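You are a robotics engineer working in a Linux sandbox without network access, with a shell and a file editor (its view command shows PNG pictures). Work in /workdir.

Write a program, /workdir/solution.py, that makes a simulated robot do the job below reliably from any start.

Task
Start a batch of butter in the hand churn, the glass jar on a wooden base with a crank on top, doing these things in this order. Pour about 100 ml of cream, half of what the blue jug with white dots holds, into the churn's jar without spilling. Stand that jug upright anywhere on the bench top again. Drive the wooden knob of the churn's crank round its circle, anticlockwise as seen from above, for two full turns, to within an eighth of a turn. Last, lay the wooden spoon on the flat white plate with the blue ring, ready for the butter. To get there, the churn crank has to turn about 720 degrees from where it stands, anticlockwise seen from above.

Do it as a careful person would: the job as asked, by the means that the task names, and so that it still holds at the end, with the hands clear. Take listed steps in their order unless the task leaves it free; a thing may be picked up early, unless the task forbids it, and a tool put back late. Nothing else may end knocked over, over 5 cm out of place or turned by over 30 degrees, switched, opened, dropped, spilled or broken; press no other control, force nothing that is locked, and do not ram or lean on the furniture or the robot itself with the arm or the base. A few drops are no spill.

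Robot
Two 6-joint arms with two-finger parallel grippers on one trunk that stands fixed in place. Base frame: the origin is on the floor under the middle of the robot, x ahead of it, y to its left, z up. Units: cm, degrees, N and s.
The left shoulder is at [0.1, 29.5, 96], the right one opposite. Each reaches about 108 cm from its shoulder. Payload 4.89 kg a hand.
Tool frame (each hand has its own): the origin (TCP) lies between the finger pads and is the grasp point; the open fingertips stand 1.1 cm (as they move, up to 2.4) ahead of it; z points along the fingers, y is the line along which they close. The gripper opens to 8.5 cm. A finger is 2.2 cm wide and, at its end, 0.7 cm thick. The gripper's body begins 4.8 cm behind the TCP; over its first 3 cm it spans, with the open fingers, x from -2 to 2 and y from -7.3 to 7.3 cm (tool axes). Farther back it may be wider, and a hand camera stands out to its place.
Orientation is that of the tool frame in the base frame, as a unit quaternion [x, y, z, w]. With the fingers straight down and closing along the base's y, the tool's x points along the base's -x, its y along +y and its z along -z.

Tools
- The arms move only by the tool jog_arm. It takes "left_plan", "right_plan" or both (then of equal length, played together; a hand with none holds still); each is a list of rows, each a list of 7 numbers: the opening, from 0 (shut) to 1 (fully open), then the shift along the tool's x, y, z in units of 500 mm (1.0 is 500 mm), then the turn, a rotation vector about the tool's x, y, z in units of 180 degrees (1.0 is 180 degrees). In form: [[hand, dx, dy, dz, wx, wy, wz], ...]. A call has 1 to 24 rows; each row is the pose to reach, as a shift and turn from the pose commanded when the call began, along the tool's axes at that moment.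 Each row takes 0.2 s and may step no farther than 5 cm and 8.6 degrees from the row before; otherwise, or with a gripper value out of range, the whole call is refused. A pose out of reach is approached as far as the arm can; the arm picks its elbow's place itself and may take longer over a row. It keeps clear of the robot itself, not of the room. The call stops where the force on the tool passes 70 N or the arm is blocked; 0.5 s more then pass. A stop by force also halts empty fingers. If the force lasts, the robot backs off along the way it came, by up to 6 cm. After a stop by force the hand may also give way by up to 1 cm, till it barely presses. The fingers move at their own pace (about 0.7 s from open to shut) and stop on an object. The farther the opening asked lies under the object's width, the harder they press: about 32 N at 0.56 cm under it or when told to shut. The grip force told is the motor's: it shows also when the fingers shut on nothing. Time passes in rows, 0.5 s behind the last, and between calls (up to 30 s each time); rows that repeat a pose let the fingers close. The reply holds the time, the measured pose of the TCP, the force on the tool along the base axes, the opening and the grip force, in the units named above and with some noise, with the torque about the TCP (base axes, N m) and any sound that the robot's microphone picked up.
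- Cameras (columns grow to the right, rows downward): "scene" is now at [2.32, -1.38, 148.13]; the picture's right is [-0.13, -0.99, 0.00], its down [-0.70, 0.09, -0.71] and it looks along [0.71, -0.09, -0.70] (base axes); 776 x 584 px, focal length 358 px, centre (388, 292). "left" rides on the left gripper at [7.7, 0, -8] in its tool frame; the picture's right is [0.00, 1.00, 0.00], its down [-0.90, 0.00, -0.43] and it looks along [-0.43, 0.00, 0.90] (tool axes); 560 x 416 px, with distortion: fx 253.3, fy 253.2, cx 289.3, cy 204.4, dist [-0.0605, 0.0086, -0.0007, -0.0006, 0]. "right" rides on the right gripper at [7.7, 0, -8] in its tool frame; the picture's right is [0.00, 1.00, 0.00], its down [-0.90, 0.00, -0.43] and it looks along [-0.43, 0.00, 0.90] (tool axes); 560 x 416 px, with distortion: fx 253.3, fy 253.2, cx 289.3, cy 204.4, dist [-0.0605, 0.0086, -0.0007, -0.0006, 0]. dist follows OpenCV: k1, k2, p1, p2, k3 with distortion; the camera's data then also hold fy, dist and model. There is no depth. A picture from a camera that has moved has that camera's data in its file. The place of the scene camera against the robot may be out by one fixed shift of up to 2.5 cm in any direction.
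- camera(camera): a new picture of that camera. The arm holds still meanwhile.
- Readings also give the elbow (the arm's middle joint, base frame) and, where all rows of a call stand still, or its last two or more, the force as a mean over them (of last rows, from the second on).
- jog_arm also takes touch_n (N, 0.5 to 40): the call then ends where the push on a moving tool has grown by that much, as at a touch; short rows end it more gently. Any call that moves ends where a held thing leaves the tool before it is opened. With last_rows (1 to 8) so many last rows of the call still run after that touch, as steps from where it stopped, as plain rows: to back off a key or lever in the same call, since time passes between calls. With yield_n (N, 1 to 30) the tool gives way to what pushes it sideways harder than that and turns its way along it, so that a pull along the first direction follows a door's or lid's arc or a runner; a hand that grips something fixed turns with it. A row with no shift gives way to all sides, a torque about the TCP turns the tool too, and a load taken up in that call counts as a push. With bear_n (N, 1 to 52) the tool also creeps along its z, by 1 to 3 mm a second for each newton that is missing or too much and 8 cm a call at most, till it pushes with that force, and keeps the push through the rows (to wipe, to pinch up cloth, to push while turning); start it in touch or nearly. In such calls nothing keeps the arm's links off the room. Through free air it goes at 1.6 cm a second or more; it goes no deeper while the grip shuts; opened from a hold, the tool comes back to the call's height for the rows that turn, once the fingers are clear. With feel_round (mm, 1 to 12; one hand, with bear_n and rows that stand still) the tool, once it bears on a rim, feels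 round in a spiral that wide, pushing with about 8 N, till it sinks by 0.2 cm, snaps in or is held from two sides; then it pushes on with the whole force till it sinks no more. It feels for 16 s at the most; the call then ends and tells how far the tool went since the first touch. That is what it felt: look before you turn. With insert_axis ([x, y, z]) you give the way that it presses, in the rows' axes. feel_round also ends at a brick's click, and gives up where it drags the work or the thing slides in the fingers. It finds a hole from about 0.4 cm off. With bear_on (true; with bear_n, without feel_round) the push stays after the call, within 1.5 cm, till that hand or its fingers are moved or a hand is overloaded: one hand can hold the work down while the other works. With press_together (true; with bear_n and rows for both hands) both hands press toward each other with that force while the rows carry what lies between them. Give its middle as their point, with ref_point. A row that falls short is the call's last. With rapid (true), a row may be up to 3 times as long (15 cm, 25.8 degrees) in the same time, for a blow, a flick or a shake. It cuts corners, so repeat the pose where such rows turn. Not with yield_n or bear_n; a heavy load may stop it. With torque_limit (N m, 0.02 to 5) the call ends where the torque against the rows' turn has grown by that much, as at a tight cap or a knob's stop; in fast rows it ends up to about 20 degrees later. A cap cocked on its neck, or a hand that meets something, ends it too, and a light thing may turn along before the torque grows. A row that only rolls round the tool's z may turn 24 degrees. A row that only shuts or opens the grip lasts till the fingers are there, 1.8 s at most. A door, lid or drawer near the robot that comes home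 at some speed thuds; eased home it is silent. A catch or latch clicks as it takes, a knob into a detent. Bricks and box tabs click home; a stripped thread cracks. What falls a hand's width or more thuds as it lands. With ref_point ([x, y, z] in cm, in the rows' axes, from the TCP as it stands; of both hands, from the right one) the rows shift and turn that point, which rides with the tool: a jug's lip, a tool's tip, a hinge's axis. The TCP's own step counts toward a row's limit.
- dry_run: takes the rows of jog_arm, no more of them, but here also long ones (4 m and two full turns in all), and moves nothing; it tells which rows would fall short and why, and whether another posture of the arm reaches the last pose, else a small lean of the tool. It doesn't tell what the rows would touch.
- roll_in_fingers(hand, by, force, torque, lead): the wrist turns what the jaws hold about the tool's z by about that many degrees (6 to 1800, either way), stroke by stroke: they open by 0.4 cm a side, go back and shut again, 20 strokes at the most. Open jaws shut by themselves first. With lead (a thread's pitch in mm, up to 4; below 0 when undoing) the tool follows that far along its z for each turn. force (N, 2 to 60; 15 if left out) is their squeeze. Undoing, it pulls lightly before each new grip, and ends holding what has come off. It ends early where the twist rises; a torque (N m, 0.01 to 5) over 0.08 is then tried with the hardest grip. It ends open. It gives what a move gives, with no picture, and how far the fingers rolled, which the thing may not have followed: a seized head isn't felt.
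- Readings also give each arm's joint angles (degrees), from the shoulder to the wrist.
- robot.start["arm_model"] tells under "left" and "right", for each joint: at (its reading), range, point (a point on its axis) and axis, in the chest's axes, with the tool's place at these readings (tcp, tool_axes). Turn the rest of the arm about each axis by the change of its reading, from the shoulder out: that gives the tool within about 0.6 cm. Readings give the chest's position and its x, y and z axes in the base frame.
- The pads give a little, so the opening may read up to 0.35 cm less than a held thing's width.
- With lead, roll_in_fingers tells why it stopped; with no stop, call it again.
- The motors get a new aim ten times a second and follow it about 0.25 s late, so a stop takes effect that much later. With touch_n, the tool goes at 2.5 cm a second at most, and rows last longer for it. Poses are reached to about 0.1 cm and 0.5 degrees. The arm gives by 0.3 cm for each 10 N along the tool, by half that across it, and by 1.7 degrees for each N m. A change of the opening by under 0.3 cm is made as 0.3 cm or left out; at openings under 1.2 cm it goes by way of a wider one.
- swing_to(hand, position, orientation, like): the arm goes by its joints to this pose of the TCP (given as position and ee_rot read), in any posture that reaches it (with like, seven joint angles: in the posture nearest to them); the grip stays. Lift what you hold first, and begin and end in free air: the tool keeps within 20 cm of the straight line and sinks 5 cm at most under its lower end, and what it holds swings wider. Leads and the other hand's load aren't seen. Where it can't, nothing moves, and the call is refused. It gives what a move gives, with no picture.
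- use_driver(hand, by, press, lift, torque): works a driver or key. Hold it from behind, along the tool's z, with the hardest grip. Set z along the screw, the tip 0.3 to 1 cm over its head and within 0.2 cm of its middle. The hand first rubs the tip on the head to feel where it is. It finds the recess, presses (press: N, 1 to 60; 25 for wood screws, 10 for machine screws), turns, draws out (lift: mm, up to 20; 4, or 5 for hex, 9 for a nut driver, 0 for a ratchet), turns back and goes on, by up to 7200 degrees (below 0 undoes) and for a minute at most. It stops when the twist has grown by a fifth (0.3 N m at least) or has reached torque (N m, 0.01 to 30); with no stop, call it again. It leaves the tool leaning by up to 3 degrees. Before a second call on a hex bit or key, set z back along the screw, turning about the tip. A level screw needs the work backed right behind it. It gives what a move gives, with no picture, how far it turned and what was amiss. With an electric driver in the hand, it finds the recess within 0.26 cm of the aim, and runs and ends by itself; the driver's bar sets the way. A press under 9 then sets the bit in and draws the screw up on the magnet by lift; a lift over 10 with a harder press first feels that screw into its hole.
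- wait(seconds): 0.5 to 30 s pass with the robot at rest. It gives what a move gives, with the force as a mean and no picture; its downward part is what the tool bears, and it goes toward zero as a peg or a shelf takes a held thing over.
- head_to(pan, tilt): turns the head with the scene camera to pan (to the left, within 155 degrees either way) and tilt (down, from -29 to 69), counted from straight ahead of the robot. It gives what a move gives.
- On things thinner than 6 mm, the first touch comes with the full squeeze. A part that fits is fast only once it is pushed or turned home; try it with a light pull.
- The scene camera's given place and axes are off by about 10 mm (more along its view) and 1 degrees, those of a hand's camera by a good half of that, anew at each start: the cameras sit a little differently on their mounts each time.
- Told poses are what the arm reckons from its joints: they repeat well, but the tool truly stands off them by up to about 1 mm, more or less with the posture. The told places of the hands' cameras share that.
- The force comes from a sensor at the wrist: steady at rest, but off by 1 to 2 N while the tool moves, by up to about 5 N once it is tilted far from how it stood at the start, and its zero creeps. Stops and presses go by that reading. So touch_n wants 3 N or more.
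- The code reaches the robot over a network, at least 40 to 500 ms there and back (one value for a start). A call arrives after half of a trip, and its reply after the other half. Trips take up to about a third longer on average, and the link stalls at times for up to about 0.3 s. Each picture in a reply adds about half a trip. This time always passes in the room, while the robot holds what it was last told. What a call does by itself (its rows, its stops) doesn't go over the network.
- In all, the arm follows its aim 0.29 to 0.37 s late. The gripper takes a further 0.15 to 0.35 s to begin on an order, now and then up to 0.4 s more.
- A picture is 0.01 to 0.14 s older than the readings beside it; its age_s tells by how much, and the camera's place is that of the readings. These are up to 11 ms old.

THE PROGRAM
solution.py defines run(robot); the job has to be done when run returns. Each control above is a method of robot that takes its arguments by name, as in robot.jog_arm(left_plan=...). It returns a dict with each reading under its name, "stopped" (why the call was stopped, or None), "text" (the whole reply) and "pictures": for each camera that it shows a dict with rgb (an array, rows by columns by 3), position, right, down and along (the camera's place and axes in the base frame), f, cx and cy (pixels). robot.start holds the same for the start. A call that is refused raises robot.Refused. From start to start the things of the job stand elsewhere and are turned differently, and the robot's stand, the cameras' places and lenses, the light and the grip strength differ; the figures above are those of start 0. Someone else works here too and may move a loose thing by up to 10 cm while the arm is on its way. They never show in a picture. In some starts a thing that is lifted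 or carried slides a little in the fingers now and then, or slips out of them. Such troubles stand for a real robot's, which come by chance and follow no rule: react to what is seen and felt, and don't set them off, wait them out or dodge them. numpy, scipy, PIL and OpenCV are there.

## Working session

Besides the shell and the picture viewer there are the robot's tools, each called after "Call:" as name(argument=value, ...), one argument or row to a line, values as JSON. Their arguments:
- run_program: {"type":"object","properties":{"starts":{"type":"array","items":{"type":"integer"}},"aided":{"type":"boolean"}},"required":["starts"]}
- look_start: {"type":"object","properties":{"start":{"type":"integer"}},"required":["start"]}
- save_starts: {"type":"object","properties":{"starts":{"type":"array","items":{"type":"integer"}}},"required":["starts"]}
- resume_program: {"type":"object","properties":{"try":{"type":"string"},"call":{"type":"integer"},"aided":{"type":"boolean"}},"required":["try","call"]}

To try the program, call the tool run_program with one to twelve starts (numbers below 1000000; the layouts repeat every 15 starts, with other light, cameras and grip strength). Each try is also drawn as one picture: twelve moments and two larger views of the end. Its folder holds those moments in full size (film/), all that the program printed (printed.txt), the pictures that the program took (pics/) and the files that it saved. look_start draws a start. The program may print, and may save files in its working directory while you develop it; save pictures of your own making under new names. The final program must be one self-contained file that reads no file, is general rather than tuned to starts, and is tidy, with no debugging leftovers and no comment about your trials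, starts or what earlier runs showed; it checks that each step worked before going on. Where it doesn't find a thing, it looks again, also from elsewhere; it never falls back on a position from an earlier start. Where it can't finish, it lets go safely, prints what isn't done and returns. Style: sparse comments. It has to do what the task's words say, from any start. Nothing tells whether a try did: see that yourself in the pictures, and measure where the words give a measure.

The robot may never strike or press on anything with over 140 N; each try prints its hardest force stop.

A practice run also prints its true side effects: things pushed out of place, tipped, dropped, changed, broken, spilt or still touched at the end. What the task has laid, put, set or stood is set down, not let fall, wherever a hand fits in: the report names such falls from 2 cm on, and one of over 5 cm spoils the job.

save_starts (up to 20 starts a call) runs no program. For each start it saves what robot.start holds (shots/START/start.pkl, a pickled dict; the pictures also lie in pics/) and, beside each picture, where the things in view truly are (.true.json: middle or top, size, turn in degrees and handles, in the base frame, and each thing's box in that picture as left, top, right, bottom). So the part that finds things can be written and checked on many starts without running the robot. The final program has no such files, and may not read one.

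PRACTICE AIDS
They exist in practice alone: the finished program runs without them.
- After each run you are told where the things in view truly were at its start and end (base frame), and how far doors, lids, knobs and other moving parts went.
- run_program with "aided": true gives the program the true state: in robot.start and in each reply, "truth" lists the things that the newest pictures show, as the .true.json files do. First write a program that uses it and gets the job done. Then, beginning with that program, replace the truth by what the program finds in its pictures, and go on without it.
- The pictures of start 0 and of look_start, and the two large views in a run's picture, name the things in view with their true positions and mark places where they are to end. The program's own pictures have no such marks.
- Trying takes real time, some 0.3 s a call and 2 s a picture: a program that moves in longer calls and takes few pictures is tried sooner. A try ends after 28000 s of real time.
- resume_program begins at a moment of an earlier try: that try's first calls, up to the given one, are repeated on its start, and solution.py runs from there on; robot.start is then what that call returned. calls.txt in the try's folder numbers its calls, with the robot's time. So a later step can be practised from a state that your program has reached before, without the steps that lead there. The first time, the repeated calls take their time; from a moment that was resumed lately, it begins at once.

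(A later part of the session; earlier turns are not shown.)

```bash
cd /workdir && cat job.py
```

```text
SURE = {"churn": 0.25, "jug": 0.15, "plate": 0.15, "spoon": 0.4}
LOOSE = {"jug": JUG_R, "plate": PLATE_R, "spoon": 0.6}
WANTED_ML, ML_SLACK, TURNS = 100.0, 14.0, 2
LAG = 7.8  # Cream is slow: degrees of tilt beyond the one at which it would come to rest.


class Job:
    def __init__(self, robot):
        self.robot = robot
        self.left, self.right = self.arms = Arm(robot, "left"), Arm(robot, "right")
        self.room = None
        self.hold = self.tracker = None
        self.wet, self.missed = False, []

    # Finding things

    def calibrate(self, arm):
        view, best = View(self.robot.start["pictures"][arm.side]), 0.5
        for _ in range(3):
            mount, share = find_mount(view, arm.p, arm.R, arm.width)
            if share > best:
                arm.mount, best = mount, share
            if share > 0.75:
                break
            arm.opening = 1.0
            arm.shift([-3, np.sign(arm.shoulder[1]) * 5, 0])
            view = arm.look()
        print('mount', arm.mount, best)  #DBG
        return view.place(arm.mount)

    def scene(self):
        return View(self.robot.camera(camera="scene")["pictures"]["scene"])

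    def wide_views(self):
        """Ever other views of the whole bench, from in front of it."""
        for y, azimuth, pan in ((45, -25, 0), (25, 0, 20), (38, -5, -20)):
            for arm in self.arms:
                s = np.sign(arm.shoulder[1])
                station = np.array([42, s * y, 128, s * azimuth, 75.0])
                arm.go(self.room, station) if self.room else arm.move(station)
            self.robot.head_to(pan=pan, tilt=45)
            yield [arm.look() for arm in self.arms] + [self.scene()]

    def best_of(self, name, views, z=BENCH_Z):
        allowed, last = np.ones(GRID.shape[:2], bool), None
        if name in LOOSE:
            allowed, last = self.room.vacant(GRID, LOOSE[name]), self.room.loose.get(name, [None])[0]
        if last is not None and len(views) == 1:
            allowed &= np.linalg.norm((GRID - last)[..., :2], axis=-1) < 25
        found = [locate(name, view, z, allowed, last) for view in views]
        # The head's camera, the last of three, is the least exact.
        sure, at, angle = found[int(np.argmax([f[0] * w for f, w in zip(found, (1, 1, 0.5))]))]
        print('  see', name, np.round([f[0] for f in found], 2), at, angle, TRUTH(name, at, angle))  #DBG
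        return (at, angle) if sure > SURE[name] else None

    def note(self, name, *views):
        """Take down where these views show a loose thing; tell whether they do."""
        loose, z = self.room.loose, BENCH_Z
        found = self.best_of(name, views)
        if found and name == "spoon" and "plate" in loose:
            z += PLATE_H * plate_under(*found, loose["plate"][0])
            found = self.best_of(name, views, z) if z > BENCH_Z else found
        if found:
            at, angle = found
            if name == "jug":
                angle = loose["jug"][1] if "jug" in loose else handle_of(views[0], at)
            loose[name] = np.r_[at[:2], z], angle
        return bool(found)

    def search(self, name):
        if not any(self.note(name, *views) for views in self.wide_views()):
            raise Failed(f"the {name} is nowhere to be seen")

    def review(self):
        """Take down all loose things anew."""
        views = next(self.wide_views())
        for name in LOOSE:
            self.note(name, *views)
        self.park(self.right)

    def close_views(self, arm, target, elevation, distance, count=3):
        """Views of target from ever other sides."""
        for station in islice(arm.viewpoints(self.room, target, elevation, distance), count):
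            if arm.go(self.room, station):
                yield arm.look()

    def inspect(self, arm, name, height, elevation, distance):
        """Look closely at a loose thing, wherever it now is, and return that view."""
        for _ in range(4):
            target = self.room.loose[name][0] + height * UP
            view = next((v for v in self.close_views(arm, target, elevation, distance) if self.note(name, v)), None)
            if view is None:
                self.search(name)
            elif np.linalg.norm((self.room.loose[name][0] - target)[:2]) < 4:
                return view
        raise Failed(f"no close view of the {name} was to be had")

    def survey(self):
        views = [self.calibrate(arm) for arm in self.arms] + [View(self.robot.start["pictures"]["scene"])]
        for views in chain([views], self.wide_views()):
            found = self.best_of("churn", views)
            if found:
                break
        else:
            raise Failed("the churn is nowhere to be seen")
        self.room = Room(np.r_[found[0][:2], BENCH_Z], found[1])
        for name in LOOSE:
            if not self.note(name, *views):
                self.search(name)
        self.park(self.right)
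        self.measure_churn()

    def measure_churn(self):
        room = self.room
        for view in self.close_views(self.left, room.foot + 15 * UP, 42, 36, 4):
            found = self.best_of("churn", [view])
            if found:
                room.foot, room.axes = np.r_[found[0][:2], BENCH_Z], turn(UP, found[1])
                if self.read_crank(view):
                    return
        raise Failed("the churn and its crank could not be made out")

    def read_crank(self, view):
        angle, share = crank_of(view, self.room)
        print('  crank', angle, share, TRUTH('crank', None, angle))  #DBG
        if share > 0.55:
            self.room.crank = angle
        return share > 0.55

    def park(self, arm):
        s = np.sign(arm.shoulder[1])
        return arm.go(self.room, np.array([38, s * 46, 125, -s * 15, 80.0]))

    # The cream

    def find_jug(self, elevation=66):
        view = self.inspect(self.left, "jug", 7.5, elevation, 23)
        at = self.room.loose["jug"][0]
        self.room.loose["jug"] = at, handle_of(view, at)
        return view

    def gauge(self, most):
        """The ml in the jug, which must stand upright on the bench and cannot hold more than most."""
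        for elevation in (66, 60, 72, 66):
            view = self.find_jug(elevation)
            level = level_of(view, self.room.loose["jug"][0], min(JUG_FLOOR + most / ML_PER_CM + 0.3, JUG_H - 0.45))
            print('  level', level, level and volume(level), TRUTH('jug', *self.room.loose["jug"]))  #DBG
            if level:
                return volume(level)
            self.robot.wait(seconds=8)
        raise Failed("the jug does not stand upright with cream in it")

    def reach_for_jug(self, station):
        """Bring the open fingers round the jug, looking on the way; None if it isn't where it was."""
        arm, room = self.left, self.room
        at, handle = room.loose["jug"]
        if not arm.go(room, station + 12 * way_in(station)):
            return None
        for back in (6, 0):
            at = jug_near(arm.look(), at)
            if at is None:
                return None
            room.loose["jug"], station = (at, handle), grasp_at(at, *station[3:])
            if not arm.move(station + back * way_in(station), step=1.0, touch_n=7):
                return None
        return None if jug_near(arm.look(), at) is None else station

    def take_jug(self, steepest):
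        """Grip the jug and lift it; tell whether that worked."""
        arm, room = self.left, self.room
        planned = plan_jug(arm, room, steepest, self.missed)
        if planned is None:
            print("no grip on the jug from which it can be poured")
            self.review()
            return False
        station = self.reach_for_jug(planned)
        if station is not None:
            arm.grip(0)
        if not self.has_jug():
            arm.grip(1)
            self.missed.append(planned)
            return False
        self.hold = hold_of(station, *room.loose["jug"])
        self.tracker, arm.load = Tracker(arm.look(), arm.p, arm.R, self.hold), jug_load(self.hold)
        print('  gripped', arm.width, arm.force, self.hold, TRUTH('hold', arm, self.hold))  #DBG
        arm.shift(1.5 * UP, step=0.6) and arm.shift(2 * UP, step=1)
        return True

    def has_jug(self):
        return self.left.opening == 0 and abs(self.left.width - 2 * JUG_R) < 1.0

    def let_go_of_jug(self):
        arm = self.left
        if self.has_jug():
            arm.grip(1)
        self.hold, arm.load = None, arm.load[:0]
        rise, way = BENCH_Z + JUG_H + 8 - arm.p[2], way_in(arm.station())
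        if rise > 0:
            arm.move(arm.station() + rise * way / way[2], step=2)
        if arm.opening < 1:
            arm.grip(1)

    def check_hold(self):
        """Follow what the jug has slid in the fingers; tell whether that is worth a new plan."""
        arm = self.left
        if not self.has_jug():
            raise Slipped("the jug slipped out of the fingers")
        hold = self.tracker.follow(arm.look(), arm.p, arm.R)
        print('  hold', arm.width, self.tracker.x, round(self.tracker.agreement, 2), TRUTH('hold', arm, hold))  #DBG
        if same_hold(hold, self.hold):
            return False
        self.hold, arm.load = hold, jug_load(hold)
        return True

    def carry_jug(self, station):
        return self.left.go(self.room, station, ("jug",), step=2.2, swing=5.0)

    def tilt_jug(self, hold, plan, goal):
        arm = self.left
        tilt = np.degrees(np.arccos(np.clip((arm.R @ under(0, hold[0]).T)[2, 2], -1, 1)))
        share = paced(abs(goal - tilt) / 4.5 + 0.1)[0]
        return arm.play(*pour_path(hold, *plan, tilt + (goal - tilt) * share / share[-1]))

    def tip_jug(self, onset, steepest):
        """Pour over the jar up to the steepest tilt, unless the jug sits too badly in the fingers for it."""
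        arm, ready = self.left, max(onset - 14, 4)
        self.check_hold()
        for _ in range(5):
            hold = self.hold
            plan = plan_pour(arm, self.room, hold, steepest)[1]
            if plan is None or not self.tracker.firm():
                return
            print('  pour', plan, onset, steepest)  #DBG
            arrived = self.carry_jug(np.r_[pour_path(hold, *plan, np.zeros(1))[0][0], plan[1], hold[0]])
            if self.check_hold() or not arrived:
                continue
            tilted = self.tilt_jug(hold, plan, ready)
            steady = not self.check_hold() and tilted
            if steady:
                tilts = np.r_[np.linspace(ready, steepest, 13)[1:], np.full(7, steepest), steepest - np.cumsum([4, 7, 7, 7, 7])]
                arm.play(*pour_path(hold, *plan, np.maximum(tilts, 0)))
                self.wet = True
                arm.look()  #DBG
            self.tilt_jug(hold, plan, 0) or self.tilt_jug(hold, plan, 0)
            if steady:
                return

    def lower_jug(self, spot, azimuth, slack):
        """Lower the jug from over spot until it touches; tell whether that is the bench."""
        arm, tracker = self.left, self.tracker
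        station = stand_at(self.hold, spot, azimuth)
        if not tracker.sure or arm.move(station + [0, 0, 1.2, 0, 0], step=0.6, swing=3, touch_n=5):
            arm.move(station - [0, 0, 1.5, 0, 0], step=0.25, swing=3, touch_n=5)
        print('  stood', arm.stopped, arm.p - station[:3], arm.force)  #DBG
        touched = bool(arm.stopped)
        self.check_hold()
        print('  lowest', tracker.lowest(arm.p, arm.R))  #DBG
        return touched and (not tracker.sure or tracker.lowest(arm.p, arm.R) < BENCH_Z + slack)

    def stand_jug(self):
        """Set the jug down where it stood, or else near there, by touch."""
        arm, room = self.left, self.room
        self.check_hold()
        at, handle = room.loose["jug"]
        places = stands(arm, room, self.hold, at, handle - self.hold[2])
        for slack, (spot, station) in zip((0.55, 0.8, 1.1, 1.4, 1.7), places):
            for _ in range(3):
                over = stand_at(self.hold, spot, station[3]) + [0, 0, 3 if self.tracker.sure else 5.5, 0, 0]
                arrived = self.carry_jug(over)
                if not self.check_hold():
                    break
            if arrived and self.lower_jug(spot, station[3], slack):
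                room.loose["jug"] = spot, station[3] + self.hold[2]
                return
            arm.shift(3 * UP, step=1)
        raise Failed("no place was found to stand the jug on")

    def pour_once(self, onset, steepest):
        """Take, tip and stand the jug; tell whether cream may have left it."""
        self.wet = False
        try:
            if self.take_jug(steepest):
                self.tip_jug(onset, steepest)
                self.stand_jug()
        except Slipped as trouble:
            print(trouble)
        self.let_go_of_jug()
        return self.wet

    def gauge_drained(self, most, wanted):
        """The ml left after a pour; the film on the jug's wall hides the level until it has run down."""
        for _ in range(2):
            self.robot.wait(seconds=12)
            left = self.gauge(most)
            if left < wanted + ML_SLACK:
                break
        return left

    def pour_cream(self):
        full = left = self.gauge(np.inf)
        keep = full - (WANTED_ML + full / 2) / 2
        steepest = tilt_for(keep) + LAG
        for _ in range(9):
            if not self.pour_once(tilt_for(left), steepest):
                self.find_jug()
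                continue
            before, left = left, self.gauge_drained(left, keep)
            print(f"{full - left:.0f} ml of {full:.0f} ml poured")
            if left < keep + ML_SLACK:
                return
            if before - left < 8:
                steepest += 3
        raise Failed("too little cream was poured")

    # The crank

    def find_knob(self):
        for view in self.close_views(self.left, self.room.foot + 26 * UP, 22, 30, 4):
            if self.read_crank(view):
                return
        raise Failed("the crank's knob could not be made out")

    def take_knob(self):
        """Grip the knob lightly; return the hand's (azimuth, pitch), or None."""
        arm, room = self.left, self.room
        aim = plan_crank(arm, room)
        if aim is None:
            raise Failed("the crank's circle is out of reach")
        station = crank_path(room, *aim, room.crank)[0]
        if not arm.go(room, station + 11 * straight_back(station)) or not self.read_crank(arm.look()):
            return None
        station = crank_path(room, *aim, room.crank)[0]
        if arm.move(station + 4 * straight_back(station), step=2) and arm.move(station, step=1, touch_n=7):
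            arm.grip((2 * KNOB_R - 0.25) / 8.5)
            print('  knob', aim, arm.width, arm.force, arm.p - station[:3])  #DBG
            if self.has_knob():
                return aim
        self.let_go_of_knob()
        return None

    def has_knob(self):
        return -0.12 < self.left.width - 2 * KNOB_R < 0.6

    def let_go_of_knob(self):
        arm = self.left
        arm.grip(1)
        arm.move(arm.station() + 8 * straight_back(arm.station()), step=2)

    def drive(self, aim, degrees):
        """Carry the gripped knob round; return how far the hand went."""
        arm, room = self.left, self.room
        legs = int(np.ceil(abs(degrees) / 150))
        base, done = None, 0.0
        for k in range(legs):
            s = paced(abs(degrees) / legs / 9)[0]
            P, R = poses(crank_path(room, *aim, room.crank + (k + s / s[-1]) * degrees / legs))
            arm.play(P, R, base, touch_n=30)
            base = P[-1], R[-1]
            done += wrap(bearing(arm.p - room.foot) - room.crank - done)
            print('  leg', round(done), arm.width, arm.force, arm.p - P[-1], TRUTH('crank', None, room.crank + done))  #DBG
            if arm.stopped or np.linalg.norm(arm.p - P[-1]) > 1 or not self.has_knob():
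                break
        return done

    def turn_crank(self):
        room = self.room
        self.find_knob()
        start, done = room.crank, 0.0
        for _ in range(10):
            aim = self.take_knob()
            done += wrap(room.crank - start - done)
            if aim is not None:
                done += self.drive(aim, 360 * TURNS - done)
                room.crank = start + done
                self.let_go_of_knob()
            self.find_knob()
            done += wrap(room.crank - start - done)
            print(f"crank turned by {done:.0f} degrees")
            if abs(done - 360 * TURNS) < 20:
                return
        raise Failed("the crank did not go round far enough")

    # The spoon

    def reach_for_spoon(self, arm, along, pinch):
        """Bring the fingers down either side of the handle, looking on the way; tell whether it was still there."""
        room = self.room
        arm.opening = SPOON_GAP / 8.5
        if not arm.go(room, pinch + [0, 0, 12, 0, 0]):
            return False
        across = pinch[3] - room.loose["spoon"][1]
        for height, pace in ((4.0, {"step": 2.5}), (1.0, {"step": 1, "touch_n": 6})):
            found = spoon_near(arm.look(), *room.loose["spoon"])
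            if found is None:
                return False
            at, angle = room.loose["spoon"] = found
            print('  at', TRUTH('spoon', at, angle))  #DBG
            aimed = pinch_at(arm, at + along * heading(angle), angle + across, pinch[4])
            if not arm.move(aimed + [0, 0, height, 0, 0], **pace):
                return False
        arm.move(aimed - [0, 0, 1.2, 0, 0], step=0.2, touch_n=4)
        print('  touch', arm.stopped, arm.p - aimed[:3], arm.force)  #DBG
        if arm.stopped:
            arm.shift(0.12 * UP)
        return True

    def take_spoon(self, arm, along, pinch):
        """Pinch the spoon's handle and lift it; return the pinch, or None."""
        if not self.reach_for_spoon(arm, along, pinch):
            return None
        at, angle = self.room.loose["spoon"]
        pinch = arm.station()
        arm.grip(0)
        print('  pinched', arm.width, arm.force)  #DBG
        if has_spoon(arm):
            arm.load = spoon_load(pinch, at, angle)
            if arm.move(*way_out(arm, self.room, pinch), step=1) and has_spoon(arm):
                return pinch
        return None

    def put_spoon(self, arm, pinch):
        """Lay the held spoon across the middle of the plate, by touch."""
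        room = self.room
        for _ in range(4):
            plate = room.loose["plate"][0]
            station = plan_lay(arm, room, pinch, plate + PLATE_H * UP)[1]
            if station is None or not arm.go(room, station + [0, 0, CARRY - PLATE_H, 0, 0], ("spoon", "plate"), step=3, swing=6):
                return
            seen = self.note("plate", arm.look())
            if not seen and not self.note("plate", self.scene()):
                return
            if np.linalg.norm(room.loose["plate"][0] - plate) < (1.2 if seen else 5):
                break
        arm.move(station - [0, 0, 2.4, 0, 0], step=0.25, touch_n=3.5)
        print('  laid', arm.stopped, arm.p - station[:3], arm.force)  #DBG
        arm.grip(SPOON_GAP / 8.5)

    def free_spoon(self, arm):
        """Leave the spoon, putting it down first if it is still held."""
        if len(arm.load):
            middle, end = carried(arm.load[[8, -1]], arm.p[None], arm.R[None])[0]
            self.room.loose["spoon"] = np.r_[middle[:2], BENCH_Z], bearing(end - middle)
            if has_spoon(arm):
                arm.shift((BENCH_Z + 1 - arm.p[2]) * UP, step=0.4, touch_n=4)
                arm.grip(SPOON_GAP / 8.5)
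        elif has_spoon(arm):
            arm.grip(SPOON_GAP / 8.5)
        arm.load = arm.load[:0]
        arm.shift(max(BENCH_Z + 12 - arm.p[2], 1) * UP, step=2.5)
        arm.grip(1)

    def lay_spoon(self):
        room, arm, missed = self.room, self.left, []
        for attempt in range(12):
            view = self.inspect(arm, "spoon", 0.5, 62, 36)
            for name in LOOSE:
                self.note(name, view)
            off = np.linalg.norm((room.loose["spoon"][0] - room.loose["plate"][0])[:2])
            print(f"spoon {off:.1f} cm from the middle of the plate")
            if attempt and off < 3:
                return
            plan = plan_spoon(self.arms, room, room.loose["plate"][0] + PLATE_H * UP, missed)
            if plan is None:
                print("no way to bring the spoon to the plate")
                self.review()
                continue
            print('  spoon plan', plan[0].side, plan[1:])  #DBG
            if plan[0] is not arm:
                self.park(arm)
            arm = plan[0]
            pinch = self.take_spoon(*plan)
            if pinch is None:
                missed.append(plan[2])
            else:
                self.put_spoon(arm, pinch)
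            self.free_spoon(arm)
        raise Failed("the spoon did not come to lie on the plate")

    def clear_hands(self):
        if self.hold and self.has_jug():
            try:
                self.stand_jug()
            except Failed:
                if self.has_jug():
                    self.left.shift(-30 * UP, step=0.4, touch_n=5)
            self.let_go_of_jug()
        for arm in self.arms:
            if len(arm.load):
                self.free_spoon(arm)
            if self.room:
                self.park(arm)


def run(robot):
    robot = SPY(robot)  #DBG
    job = Job(robot)
    steps = [("finding the things", job.survey), ("pouring the cream and standing the jug", job.pour_cream),
             ("turning the crank", job.turn_crank), ("laying the spoon on the plate", job.lay_spoon)]
    steps = PICK(job, steps)  #DBG
    try:
        while steps:
            steps[0][1]()
            steps.pop(0)
            print('time', robot.now)  #DBG
    except (Failed, robot.Refused) as trouble:
        print(f"Stopped: {trouble}. Not done: {'; '.join(name for name, _ in steps)}.")
    job.clear_hands()
```

```bash
cd /workdir && cat pour.py
```

```text
def volume(level):
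    return ML_PER_CM * (level - JUG_FLOOR)


def tilt_for(kept):
    """The tilt at which the jug holds just so many ml."""
    tilts, x = np.arange(0, 90, 1.0), np.cos(np.linspace(0, np.pi, 60))
    depth = JUG_H - JUG_FLOOR - np.outer(np.tan(np.radians(tilts)), (RIM_R - JUG_WALL) * (1 - x))
    return np.interp(-kept, -ML_PER_CM * np.average(np.maximum(depth, 0), 1, 1 - x * x), tilts)


def jug_load(hold):
    """The held jug as balls in the tool frame. A hold is (the tool's pitch, the rim's middle, the handle's way)."""
    pitch, rim, handle = hold
    balls = jug_balls(handle)
    return np.c_[balls[:, :3] @ under(0, pitch) + rim, balls[:, 3]]


def pour_path(hold, side, azimuth, lip, tilts):
    """Tool poses that tip the jug towards side (from the hand's azimuth) while its foot stays at the height of lip."""
    pitch, rim, _ = hold
    R0 = under(0, pitch)
    R = turn(UP, azimuth) @ turn(heading(side + 90), tilts) @ R0
    rise = JUG_H * np.cos(np.radians(np.minimum(tilts, 80)))
    return lip + UP * rise[:, None] - R @ (rim + heading(side) @ R0 * RIM_R), R


def lip_places(room, way):
    """Places for the lip from which the stream, also where it clings or shoots, falls free into the jar."""
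    g = np.arange(-6, 6.1, 1.0)
    spots = np.stack(np.meshgrid(g, g, 0.0), -1).reshape(-1, 3)
    d, across = heading(way), heading(way + 90)
    wet = np.array([-3 * d, 1.2 * across, -1.2 * across, 2.5 * d])
    inside = JAR_R - 0.5 - np.linalg.norm(spots[:, None] + wet, axis=-1).max(1)
    fall = (spots[:, None] + np.outer([0, 1.2, 2.4], d)) @ room.axes
    free = np.hypot(np.minimum(fall[..., 0], 0), fall[..., 1]).min(1) - 1.5
    margin = np.minimum(inside, free + 0.5)
    return room.foot + spots[margin > 0.9], margin[margin > 0.9]


def plan_pour(arm, room, hold, steepest):
    """The best (score, (side, azimuth, lip)) for this hold."""
    hand = hand_balls(2 * JUG_R)
    balls = np.vstack([hand, jug_load(hold)])
    tilts = np.array([1, 0.8, 0.6, 0.3, 0]) * steepest
    fall = np.array([0.5, 1.5, 3, 4.5, 6])
    options = []
    for side in range(-90, 91, 15):
        P, R = pour_path(hold, side, 0, np.zeros(3), tilts[:3])
        stream = np.outer(0.5 * np.sqrt(fall), heading(side)) - np.outer(fall, UP)
        stream = stream + UP * JUG_H * np.cos(np.radians(tilts[:3, None, None]))
        dry = (np.linalg.norm(carried(hand, P, R)[:, :, None] - stream[:, None], axis=-1) - hand[:, 3, None]).min()
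        if dry < 1.0 or abs(wrap(side - hold[2])) < 45:
            continue
        for azimuth in range(-120, 91, 10):
            P, R = pour_path(hold, side, azimuth, np.zeros(3), tilts)
            lips, wet = lip_places(room, azimuth + side)
            clear = np.repeat([1.5, 2.7, 4.0, 5.5], len(lips))
            lips, wet = np.tile(lips, (4, 1)) + UP * (JAR_TOP + clear[:, None]), np.tile(wet, 4)
            ease = arm.chain.ease(lips[:, None] + P, np.tile(R, (len(lips), 1, 1)))[0].reshape(-1, len(P)).min(1)
            score = 0.4 * min(dry, 2) + np.minimum(wet, 2.2) + 0.5 * np.minimum(ease, 2) - 0.25 * clear - 0.001 * abs(azimuth)
            options += [(s, side, azimuth, lip, P, R) for s, lip in zip(score[ease > 0.2], lips[ease > 0.2])]
    best = (-np.inf, None)
    for score, side, azimuth, lip, P, R in sorted(options, key=lambda o: -o[0])[:1500]:
        if score + 1.5 <= best[0] + 0.05:
            break
        gap, ease = arm.margins(room, P + lip, R, balls, ("jug",))
        if gap > 0.7 and ease > 0 and score + min(gap, 1.5) > best[0]:
            best = (score + min(gap, 1.5), (side, azimuth, lip))
    return best


def way_in(station):
    """The line along which the open hand comes down on the jug, per cm."""
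    return np.r_[-under(station[3], (station[4] + 90) / 2)[:, 2], 0, 0]


def doubt(station, missed):
    """The handicap of a grip like those that have come to nothing more than once."""
    alike = sum(abs(wrap(station[3] - other[3])) < 15 and abs(station[4] - other[4]) < 15 for other in missed)
    return 2.0 * max(alike - 1, 0)


def plan_grasps(arm, room, missed):
    """Stations for gripping the jug's body clear of its handle, with their scores, the best first."""
    at, handle = room.loose["jug"]
    hand = hand_balls(8.5)
    loop = jug_balls(handle)[-7:] + [*(at + UP * JUG_H), 0]
    found = []
    for pitch in (40, 50, 60, 68):
        for azimuth in range(-90, 91, 10):
            station = grasp_at(at, azimuth, pitch)
            P, R = poses(station + np.outer([0, 2.5, 5, 8, 12], way_in(station)))
            gap, ease = arm.margins(room, P, R, hand, ("jug",))
            near = (np.linalg.norm(carried(hand, P, R)[:, :, None] - loop[:, :3], axis=-1) - hand[:, 3, None] - loop[:, 3]).min()
            if min(gap, near) > 0.5 and ease > 0:
                in_way = np.clip((80 - abs(wrap(handle - azimuth + 55))) / 30, 0, 1.5)
                score = min(gap, 2) + min(near, 1.5) + 0.3 * min(ease, 3) - 0.004 * abs(azimuth + 15) - in_way
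                found.append((score - doubt(station, missed), station))
    return sorted(found, key=lambda g: -g[0])


def grasp_at(at, azimuth, pitch):
    return np.r_[at + UP * (JUG_H - 3.1) - 0.4 * np.cos(np.radians(pitch)) * heading(azimuth), azimuth, pitch]


def hold_of(station, at, handle):
    p, R = poses(station)
    return station[4], (at + UP * JUG_H - p) @ R, handle - station[3]


def same_hold(a, b):
    return abs(a[0] - b[0]) < 2 and np.linalg.norm(a[1] - b[1]) < 0.4 and abs(a[2] - b[2]) < 6


def plan_jug(arm, room, steepest, missed):
    """The station of a grip from which the jug can be poured into the jar, or None."""
    best = (-np.inf, None)
    for k, (score, station) in enumerate(plan_grasps(arm, room, missed)[:25]):
        if score + 4.0 < best[0] + 0.05 * k:
            break
        score += plan_pour(arm, room, hold_of(station, *room.loose["jug"]), steepest)[0]
        if score > best[0]:
            best = (score, station)
    return best[1]


def stand_at(hold, spot, azimuth):
    pitch, rim, _ = hold
    return np.r_[spot + JUG_H * UP - under(azimuth, pitch) @ rim, azimuth, pitch]


def stands(arm, room, hold, at, azimuth):
    """Free places for the held jug with their stations, from where it stood outwards."""
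    balls = np.vstack([hand_balls(8.5), jug_load(hold)])
    for spot in np.vstack([at] + [at + r * heading(np.arange(0, 360, 45)) for r in (5, 10, 16)]):
        if room.local(spot)[0] < min(EDGE_X + 7, room.local(at)[0] - 0.01):
            continue
        for turned in (0, -20, 20):
            station = stand_at(hold, spot, arm.unwound(azimuth + turned, spot))
            gap, ease = arm.margins(room, *poses(station + np.outer([0, 4], way_in(station))), balls, ("jug", "bench"))
            if ease > 0 and gap > (-0.6 if turned == 0 and np.allclose(spot, at) else 1.5):
                yield spot, station
                break
```

```bash
cd /workdir && cat arm.py; cat ed.py; cat pr.sh; ls runs | tail -5
```

```text
class Failed(Exception):
    pass


class Slipped(Failed):
    pass


class Room:
    """What stands on the bench, for keeping clear of it."""

    def __init__(self, foot, angle):
        self.foot, self.axes = foot, turn(UP, angle)
        self.crank = None
        self.loose = {}

    def local(self, points):
        return (points - self.foot) @ self.axes

    def knob(self, angle):
        return self.foot + CRANK_R * heading(angle) + KNOB_Z * UP

    def vacant(self, points, radius):
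        """Where on the bench a loose thing of this radius can have its middle."""
        x = self.local(points)
        apart = np.linalg.norm(x[..., None, :2] - DRUMS[:, :2], axis=-1) - DRUMS[:, 2]
        return (x[..., 0] > EDGE_X - 4) & (x[..., 0] < WALL_X - 3) & (apart.min(-1) > radius - 2)

    def gaps(self, points, radii, skip=()):
        rods, drums = [RODS], [DRUMS]
        if self.crank is None:
            drums.append([[0, 0, CRANK_R + 1.5, KNOB_Z + 3.3]])
        else:
            kx, ky, _ = self.local(self.knob(self.crank))
            rods.append([[0, 0, 24.3, kx, ky, 24.3, 1.2]] + ("knob" not in skip) * [[kx, ky, 26, kx, ky, 31.3, 1.4]])
        for name, (at, angle) in self.loose.items():
            at, d = self.local(at), heading(angle) @ self.axes
            if name in skip:
                continue
            if name == "jug":
                drums.append([[at[0], at[1], JUG_R, JUG_H]])
                rods += [[[*(at + UP * z), *(at + UP * z + 7.5 * d), 1.1]] for z in (4, 7.3)]
            elif name == "plate":
                drums.append([[at[0], at[1], PLATE_R, PLATE_H]])
            else:
                rods.append([[*(at - 12.5 * d), *(at + 12.5 * d), 0.8], [*(at + 9 * d - UP), *(at + 11 * d - UP), 2.2]])
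        x = self.local(points)
        gap = np.minimum(gaps(x, radii, np.vstack(rods), np.vstack(drums)), WALL_X - x[..., 0] - radii)
        return gap if "bench" in skip else np.minimum(gap, x[..., 2] - radii)


def paced(length):
    """Places along a path of this length, at most 1 apart and with soft ends, for each call."""
    calls = int(length // 22) + 1
    rows = int(np.ceil(length / calls + 1e-9)) + 2
    speed = np.minimum(np.minimum(np.arange(1, rows + 1), np.arange(rows, 0, -1)), 3)
    return [(k + np.cumsum(speed) / speed.sum()) * length / calls for k in range(calls)]


def through(stations, step, swing):
    """Rows (x, y, z, azimuth, pitch) along the lines between stations, for each call."""
    d = np.diff(stations, axis=0)
    run = np.r_[0, np.cumsum(np.maximum(np.linalg.norm(d[:, :3], axis=1) / step, np.hypot(d[:, 3], d[:, 4]) / swing) + 1e-6)]
    return [np.stack([np.interp(s, run, k) for k in np.transpose(stations)], 1) for s in paced(run[-1])]


def poses(rows):
    rows = np.asarray(rows, float)
    return rows[..., :3], under(rows[..., 3], rows[..., 4])


class Arm:
    """One arm. A station is (x, y, z, azimuth, pitch) of its tool."""

    def __init__(self, robot, side):
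        self.robot, self.side = robot, side
        self.chain = Chain(robot.start["arm_model"][side], np.array(robot.start["chest position"]))
        self.shoulder = self.chain.base * self.chain.mirror
        self.take(robot.start)
        self.opening = min(1.0, self.width / 8.5)
        self.load = np.zeros((0, 4))
        self.mount = np.zeros(6)

    def take(self, reply):
        s = self.side
        self.stopped = reply.get("stopped")
        self.p = np.array(reply[s + "_position"], float)
        self.R = Rot.from_quat(reply[s + "_ee_rot"]).as_matrix()
        self.width = reply[s + "_grip_width"]
        self.force = np.array(reply.get(s + "_mean force", reply[s + "_force"]), float)  #DBG

    def unwound(self, azimuth, p):
        """The azimuth as the wrist's last joint counts it."""
        ahead = bearing(p - self.shoulder)
        return ahead + wrap(azimuth - ahead)

    def station(self):
        azimuth = self.unwound(bearing(self.R[:, 1]) - 90, self.p)
        return np.r_[self.p, azimuth, np.degrees(np.arctan2(-self.R[2, 2], self.R[:, 2] @ heading(azimuth)))]

    def play(self, P, R, base=None, **options):
        """Go through these poses; tell whether the last one was reached. base is the pose last commanded."""
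        p0, R0 = base or (self.p, self.R)
        rows = np.c_[np.full(len(P), self.opening), (P - p0) @ R0 / 50, Rot.from_matrix(R0.T @ R).as_rotvec() / np.pi]
        reply = self.robot.jog_arm(**{self.side + "_plan": rows.tolist()}, **options)
        self.take(reply)
        off = np.degrees(Rot.from_matrix(self.R.T @ R[-1]).magnitude())
        if self.stopped or np.linalg.norm(self.p - P[-1]) > 0.5 or off > 1.5: print('  SHORT', self.side, reply['time'], self.stopped, self.p, P[-1], off, self.force)  #DBG
        return not self.stopped and np.linalg.norm(self.p - P[-1]) < 1.0 and off < 3

    def move(self, *stations, step=4.5, swing=7.0, **options):
        """Go along straight lines through the stations; tell whether the last one was reached."""
        for rows in through([self.station(), *stations], step, swing):
            P, R = poses(rows)
            lean = Rot.from_matrix(poses(self.station())[1].T @ self.R).as_rotvec()
            fade = np.clip(1 - np.arange(1, len(P) + 1) / max(np.linalg.norm(lean) / 0.02, 1), 0, 1)
            if not self.play(P, R @ Rot.from_rotvec(fade[:, None] * lean).as_matrix(), **options):
                return False
        return True

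    def shift(self, by, **options):
        return self.move(self.station() + np.r_[by, 0, 0], **options)

    def grip(self, opening):
        self.opening = opening
        self.play(np.array([self.p] * 2), np.array([self.R] * 2))

    def look(self):
        return View(self.robot.camera(camera=self.side)["pictures"][self.side], self.mount)

    def margins(self, room, P, R, balls, skip=()):
        """Least gap to the room and least ease of the arm along these poses."""
        ease, q, links = self.chain.ease(P, R)
        if len(q) > 1 and np.abs(np.diff(q, axis=0)).max() > 120:
            return -9.0, -9.0
        gap = min(room.gaps(carried(balls, P, R), balls[:, 3], skip).min(), room.gaps(links, 6.0).min())
        return gap, ease.min()

    def route(self, room, start, goal, balls, skip=()):
        """Stations that lead from start to goal clear of the room, with a load over the bench; or None."""
        ends = [self.margins(room, *poses([s]), balls, skip) for s in (start, goal)]
        want, need = np.minimum(np.min(ends, 0) - 0.25, (2.5, 0))
        ways = [[goal]]
        for back in (0, 12, 25):
            for z in max(start[2], goal[2]) + np.array([0, 4, 9, 15, 22, 30]):
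                a, b = (np.r_[s[:2] - back * unit(s[:2] - self.shoulder[:2]), z, s[3:]] for s in (start, goal))
                flat = np.r_[0, 0, 0, 0, -back]
                ways += [[a, goal], [b, goal], [a, b, goal], [a + flat, b + flat, goal]]
        ways.sort(key=lambda way: np.linalg.norm(np.diff([start, *way], axis=0) * [1, 1, 1, 0.3, 0.3], axis=1).sum())
        if len(self.load):
            front = min(EDGE_X + 8, *room.local(np.array([start, goal])[:, :3])[:, 0]) - 0.1
            ways = [way for way in ways if room.local(np.array(way)[:, :3])[:, 0].min() > front]
        best = (min(want, 0.8), None)
        for way in ways:
            gap, ease = self.margins(room, *poses(np.vstack(through([start, *way], 2.0, 6.0))), balls, skip)
            if ease >= need and gap >= want:
                return way
            if ease >= need and gap > best[0]:
                best = (gap, way)
        return best[1]

    def go(self, room, goal, skip=(), **pace):
        """Go to a station by a free way, also after a stop."""
        for _ in range(3):
            way = self.route(room, self.station(), goal, np.vstack([hand_balls(self.width), self.load]), skip)
            if way is None:
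                return False
            if self.move(*way, **pace):
                return True
            if len(self.load) and self.stopped:
                return False
            self.shift(2 * UP)
        return False

    def viewpoints(self, room, target, elevation, distance):
        """Stations from which the camera sees the target ahead of the fingers, the most natural first."""
        ahead = bearing(target - self.shoulder)
        for lower, farther in ((0, 0), (0, 5), (6, 0), (6, 8), (14, 8)):
            for azimuth in ahead + np.array([0, -15, 15, -30, 30, -50, 50]):
                slope = elevation - lower
                eye = target - under(azimuth, slope)[:, 2] * (distance + farther)
                station = np.r_[eye - under(azimuth, slope + 20) @ EYE, azimuth, slope + 20]
                gap, ease = self.margins(room, *poses([station]), np.vstack([hand_balls(self.width), self.load]))
                if gap > 2.5 and ease > 1:
                    yield station
def edit(f,pairs):
    s=open(f).read()
    for a,b in pairs:
        assert s.count(a)==1,(f,s.count(a),a)
        s=s.replace(a,b)
    open(f,'w').write(s)
#!/bin/sh
sed 's/stopped in row \([0-9]*\) ([a-z]* hand): the force on the tool changed by as much as was asked; the commanded pose now lies on the row.s line, as far along as the tool got/TOUCH/' /workdir/runs/$1*$2/log.txt | grep -v 'SHORT.*TOUCH' | cut -c1-220
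022_start81
022_start82
022_start83
022_start84
022_start85
```

```bash
cd /workdir && cat base.py world.py; cat spy.py
```

```text
"""Pour half the jug's cream into the churn, stand the jug, crank two turns, lay the spoon on the plate."""
import copy
from itertools import chain, islice

import numpy as np
import cv2
from scipy.spatial.transform import Rotation as Rot

UP = np.array([0.0, 0.0, 1.0])


def unit(v):
    v = np.asarray(v, float)
    return v / np.linalg.norm(v, axis=-1, keepdims=True)


def heading(deg):
    a = np.radians(deg)
    return np.stack([np.cos(a), np.sin(a), 0.0 * a], -1)


def bearing(v):
    return np.degrees(np.arctan2(v[..., 1], v[..., 0]))


def wrap(deg):
    return (deg + 180) % 360 - 180


def turn(axis, deg):
    return Rot.from_rotvec(unit(axis) * np.radians(deg)[..., None]).as_matrix()


def lathe(z, r, count=36):
    """Points on a round, upright body with radius r at height z."""
    ring = heading(np.arange(count) * 360 / count)
    return (np.reshape(r, (-1, 1, 1)) * ring + np.reshape(z, (-1, 1, 1)) * UP).reshape(-1, 3)


def under(azimuth, pitch):
    """Tool axes for fingers that point along azimuth and pitch degrees down, with the camera below."""
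    h, a = heading(azimuth), np.radians(pitch)[..., None]
    x, z = -h * np.sin(a) - UP * np.cos(a), h * np.cos(a) - UP * np.sin(a)
    return np.stack([x, np.cross(z, x), z], -1)


class Chain:
    """Closed-form kinematics of one arm. The right arm is the left one mirrored."""

    JOINTS = [0, 1, 3, 4, 5, 6]

    def __init__(self, model, chest):
        point = np.array(model["point"], float)[self.JOINTS]
        axis = unit(np.array(model["axis"], float)[self.JOINTS])
        self.range = np.array(model["range"], float)[self.JOINTS]
        self.mirror = np.array([1, np.sign(point[0, 1]), 1])
        self.base = (point[0] + chest) * self.mirror

        def across(v):
            return np.linalg.norm(v - axis[1] * (v @ axis[1]))

        self.upper, self.fore = across(point[2] - point[1]), across(point[3] - point[2])
        self.side = abs((point[4] - point[0]) @ axis[1])
        self.drop = abs((model["tcp"] - point[4]) @ axis[4])
        self.hand = abs((model["tcp"] - point[4]) @ axis[5])

    def solve(self, p, R):
        """Joint angles, spare reach in cm, and points along the arm."""
        m = self.mirror
        p, R = np.reshape(p, (-1, 3)) * m, np.reshape(R, (-1, 3, 3)) * np.outer(m, m)
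        hub = p - self.hand * R[:, :, 2]
        d = hub - self.base
        far = np.maximum(np.hypot(d[:, 0], d[:, 1]), self.side + 1)
        plane = bearing(d) + np.degrees(np.arcsin(self.side / far))
        out, left = heading(plane), heading(plane + 90)
        xl, yl, zl = np.einsum("ni,nij->jn", left, R)
        q5 = np.arccos(np.clip(-zl, -1, 1))
        q6 = np.arctan2(-xl, yl)
        a = np.arctan2(-np.sum(out * R[:, :, 2], 1), -R[:, 2, 2])
        link = out * np.cos(a)[:, None] - UP * np.sin(a)[:, None]
        knee = hub - self.drop * link
        u, w = np.sum((knee - self.base) * out, 1), knee[:, 2] - self.base[2]
        span = np.hypot(u, w)
        q3 = np.arccos(np.clip((span ** 2 - self.upper ** 2 - self.fore ** 2) / (2 * self.upper * self.fore), -1, 1))
        q2 = np.arctan2(u, w) - np.arctan2(self.fore * np.sin(q3), self.upper + self.fore * np.cos(q3))
        q = np.degrees(np.c_[-np.radians(plane), q2, q3, q2 + q3 - a, q5, q6])
        middle = self.range.mean(1)
        q = wrap(q - middle) + middle
        elbow = self.base + self.upper * (out * np.sin(q2)[:, None] + UP * np.cos(q2)[:, None])
        inner = knee + self.side * left
        points = [hub - 2 * R[:, :, 2], hub + 2 * link, knee - 2 * link, knee + 6 * left]
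        points += [inner + (elbow - inner) * t for t in (0, 0.2, 0.4, 0.6)]
        return q, self.upper + self.fore - span, np.stack(points, 1) * m

    def ease(self, p, R):
        """Per pose, how far it is from the reach, a joint's stop or a wrist singularity, in about cm."""
        q, spare, points = self.solve(p, R)
        stop = np.minimum(q - self.range[:, 0], self.range[:, 1] - q)
        stop[:, 2] = self.range[2, 1] - q[:, 2]
        bend = 90 - np.abs(q[:, 4] - 90)
        return np.minimum(spare - 0.3, np.minimum(stop.min(1) - 2, bend - 12) / 4), q, points


# Sizes of the things, in cm.
BENCH_Z = 80.0
JUG_H, JUG_R, RIM_R, JUG_WALL = 9.0, 3.4, 3.1, 0.27
JUG_FLOOR, ML_PER_CM = 0.7, 38.5
JAR_R, JAR_TOP = 8.5, 16.8
CRANK_R, KNOB_R, KNOB_Z = 8.5, 1.3, 29.0
PLATE_R, PLATE_H = 11.0, 2.4

# What is screwed to the bench or belongs to the separator, from the foot of the churn's axis.
RODS = np.array([
    [0, 0, 5, 0, 0, 22, 0.5], [-0.8, 0, 21.4, 11, 0, 21.4, 1.5], [10.5, 0, 0, 10.5, 0, 21.4, 1.7],
    [0, 0, 23, 0, 0, 24.4, 1.8], [-7.5, 10, 0.8, -7.5, -10, 0.8, 1.3], [-7.5, 10, 0.8, 12, 10, 0.8, 1.3],
    [-7.5, -10, 0.8, 12, -10, 0.8, 1.3],
    [-2, 48, 0, -2, 48, 31, 7.5], [-2, 48, 39, -2, 48, 41, 12.5], [-8.5, 44.3, 28.6, -18.7, 40.8, 20.3, 1.3],
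    [-7.8, 51.8, 25, -18.7, 55.9, 20.4, 1.5], [-9, 48, 32.3, -13, 52.6, 32.3, 2], [-2, 44, 18, -2, 33, 18, 2],
    [-2, 32.5, 18, -2, 32.5, 5.3, 1], [-2, 32, 5.3, -2, 24.5, 5.3, 1.3], [-8, 40.5, 0, 4, 40.5, 0, 2],
    [10, -38, 0, 14, -38, 58, 3.5], [-6, -37.8, 12, 2, -37.8, 14, 2], [-19, -83, 3, -25, -100, 3, 10]])
DRUMS = np.array([[0, 0, 8.9, JAR_TOP], [-19.7, 40.7, 4.7, 8], [-20, 56.5, 6.5, 13], [2, -37.9, 5.8, 17.5],
                  [5, -38, 8, 2], [3, -81, 20, 32]])
WALL_X, EDGE_X = 18.0, -36.0
EYE = np.array([7.7, 0, -8.0])


def tip(width):
    """How far the fingertips stand ahead of the TCP."""
    return 2.4 - 1.3 * (min(width, 8.5) / 8.5) ** 2.4


def hand_balls(width):
    """The gripper and its camera as balls (x, y, z, radius) in the tool frame."""
    w = width / 2
    half = [(x, w + 0.6, z + tip(width) - 1.1, 0.75) for x in (-0.55, 0.55) for z in (0.5, -0.5, -1.5)]
    half += [(x, w + 0.6, -3.3, 1.3) for x in (-0.8, 0.8)]
    half += [(0, w + 2.4, -3.8, 1.6), (0, 0.5 * w + 4.3, -5.8, 1.7), (0, 5.8, -7.8, 1.7)]
    balls = half + [(x, -y, z, r) for x, y, z, r in half]
    balls += [(0, 0, -7.8, 3.1), (0, 0, -12, 4.2), (0, 0, -15.5, 4.2), (0, 0, -19, 4.4), (8.6, 0, -9.6, 2.6), (5.2, 0, -11.3, 1.5)]
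    return np.array(balls)


def jug_balls(handle):
    """The upright jug as balls, from the middle of its rim."""
    ring = heading(np.arange(0, 360, 30.0))
    balls = [(*(ring[k] * (r - 0.7) + UP * z), 0.8) for r, z in ((RIM_R, -0.6), (3.2, -8.3)) for k in range(12)]
    balls += [(0, 0, z, JUG_R) for z in (-3.2, -4.5, -5.8)]
    loop = ((4.3, -1.4), (5.8, -1.2), (7.2, -1.7), (7.9, -3.0), (7.7, -4.6), (6.6, -5.8), (5.0, -6.4))
    return np.array(balls + [(*(heading(handle) * r + UP * z), 0.8) for r, z in loop])


def gaps(points, radii, rods, drums):
    """Distance of each ball from the nearest rod or standing drum."""
    x = points.reshape(-1, 3)
    a, d = rods[:, :3], rods[:, 3:6] - rods[:, :3]
    dd = np.maximum((d * d).sum(1), 1e-9)
    along = x @ d.T - (a * d).sum(1)
    t = np.clip(along / dd, 0, 1)
    square = (x * x).sum(1)[:, None] - 2 * x @ a.T + (a * a).sum(1) - 2 * t * along + t * t * dd
    gap = (np.sqrt(np.maximum(square, 0)) - rods[:, 6]).min(1)
    for cx, cy, r, top in drums:
        side, over = np.hypot(x[:, 0] - cx, x[:, 1] - cy) - r, x[:, 2] - top
        gap = np.minimum(gap, np.hypot(np.maximum(side, 0), np.maximum(over, 0)) + np.minimum(np.maximum(side, over), 0))
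    return gap.reshape(points.shape[:-1]) - radii


def carried(balls, p, R):
    return np.einsum("nij,kj->nki", R, balls[:, :3]) + p[:, None]


np.set_printoptions(precision=2, suppress=True, linewidth=170, legacy='1.25')
_T = {}


class SPY:
    def __init__(s, r):
        s.r, s.Refused, s.start, s.now = r, r.Refused, r.start, 0
        if 'pictures' not in s.start or len(s.start['pictures']) < 3:
            s.start = dict(s.start); s.start['pictures'] = {c: r.camera(camera=c)['pictures'][c] for c in ('left', 'right', 'scene')}
        s.keep(r.start)

    def keep(s, reply):
        s.now = reply.get('time', s.now)
        for t in reply.get('truth') or []:
            _T[t['name']] = t
        return reply

    def __getattr__(s, name):
        return lambda **k: s.keep(getattr(s.r, name)(**k))


def TRUTH(name, at, angle):
    key = {'churn': 'churn jar', 'jug': 'coffee bean jug', 'hold': 'coffee bean jug', 'plate': 'plate', 'spoon': 'butter spoon', 'crank': 'churn crank'}[name]
    if key not in _T or angle is None:
        return ''
    t = _T[key]
    c = np.array(t['centre'], float)
    if name == 'crank':
        return f"TRUE now {t['now']}"
    if name == 'hold':
        c = c - 2.38 * heading(t['yaw']) + 4.5 * UP
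        return f"TRUE rim {(c - at.p) @ at.R} tilt {t['tilt']} handle {t['yaw'] - at.station()[3]:.0f}"
    if name == 'jug':
        c = c - 2.38 * heading(t['yaw'])
    return f"ERR {(at - c)[:2]} {wrap(angle - t['yaw']):.1f} z {t['foot_top_z'][0]} tilt {t['tilt']}"


def PICK(job, steps):
    return steps


import builtins, atexit
_LOG = open('log.txt', 'w')
def print(*a):
    builtins.print(*a, file=_LOG, flush=True)
    t = ' '.join(map(str, a))
    if not t.startswith((' ', 'mount', 'time')) or ('SHORT' in t and 'as was asked' not in t):
        builtins.print(t[:150])
```

```bash
cd /workdir && cat ex6.py; echo -----; cat ex5.py | head -60; echo -----; cat t13.py
```

```text
def PICK(job, steps):
    def wide():
        for views in job.wide_views():
            for name in LOOSE:
                print('wide', name, job.note(name, *views))
        job.review()
    return steps[:1] + [("wide", wide)] + steps[3:]
-----


def PICK(job, steps):
    arm = job.left
    def test():
        room = job.room
        for opening, e, dm in ((2.45, -0.15, 0.9), (0, -0.15, 0.9), (2.45, 0, 0.6), (2.66, 0.35, -0.9)):
            job.find_knob()
            station = job.take_knob()
            start = room.crank
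            def path(ang):
                rows = crank_path(station, start, ang); off = np.radians(wrap(ang - station[3]))
                rows[:, :3] += np.outer(np.sign(dm) * np.clip(1.3 * (np.pi / 2 - abs(off)), -abs(dm), abs(dm)), heading(station[3])) + np.outer(e * np.sin(off), heading(station[3] + 90))
                return rows
            arm.grip(0.45); arm.move(path(np.array([start]))[0]); f0 = arm.force; arm.grip(opening / 8.5)
            t0 = _T['churn crank']['now']
            print('VARIANT', opening, e, dm, station, arm.width, job.robot.wait(seconds=0.5)['left_gripper_force'])
            base = (arm.p, arm.R)
            for k in range(12):
                s = paced(30 / 6)[0]; ang = start + (k + s / s[-1]) * 30
                P, R = poses(path(ang))
                ok = arm.play(P, R, base, touch_n=30); base = P[-1], R[-1]
                a = ang[-1]; f = arm.force - f0
                print(f"   rel {wrap(a - station[3]):5.0f} lag {a - start - (_T['churn crank']['now'] - t0):5.1f} radial {f @ heading(a):5.1f} tang {f @ heading(a + 90):5.1f} z {f[2]:5.1f} w {arm.width} t {job.robot.now}")
                if not ok: break
            room.crank = a
            job.let_go_of_knob()
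    return steps[:1] + [('test', test)]
-----
from t12 import *
for l,room in cases('spooncarry'):
    sp,a=room.loose['spoon']
    A,_,pinch=plan_spoon(arms,room,room.loose['plate'][0]+PLATE_H*UP,[])
    A.load=spoon_load(pinch,sp,a); lay=plan_lay(A,room,pinch,room.loose['plate'][0]+PLATE_H*UP)[1]
    way=way_out(A,room,pinch)
    B=np.vstack([hand_balls(1.2),A.load]); s,g=way[-1],lay+[0,0,CARRY-PLATE_H,0,0]
    w=A.route(room,s,g,B,('spoon','plate'))
    print((s-pinch)[:3],w is not None,np.round(A.margins(room,*poses(np.vstack(through(way,1,6))),B,('spoon','bench')),1)); A.load=A.load[:0]
for s in range(15):
    room=truth(s); sp,a=room.loose['spoon']
    A,_,pinch=plan_spoon(arms,room,room.loose['plate'][0]+PLATE_H*UP,[])
    A.load=spoon_load(pinch,sp,a); print(s,(way_out(A,room,pinch)[-1]-pinch)[:2],end=' '); A.load=A.load[:0]
print()
for l,room in cases('jug'):
    at,h=room.loose['jug']; G=plan_grasps(arms[0],room,[]); print(l[:60],len(G),[(g[1][3],g[1][4]) for g in G[:6]])
    best=[]
    for pitch in (30,40,50,60,68,76):
        for az in range(-90,91,10):
            st=grasp_at(at,az,pitch); P,R=poses(st+np.outer([0,2.5,5,8,12],way_in(st))); hand=hand_balls(8.5)
            loop=jug_balls(h)[-7:]+[*(at+UP*JUG_H),0]
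            near=(np.linalg.norm(carried(hand,P,R)[:,:,None]-loop[:,:3],axis=-1)-hand[:,3,None]-loop[:,3]).min()
            gap,ease=arms[0].margins(room,P,R,hand,('jug',)); best.append((round(min(gap,near,ease+.5),2),pitch,az,round(gap,1),round(near,1),round(ease,1)))
    print('   ',[tuple(map(float,b)) for b in sorted(best)[::-1][:4]])
```

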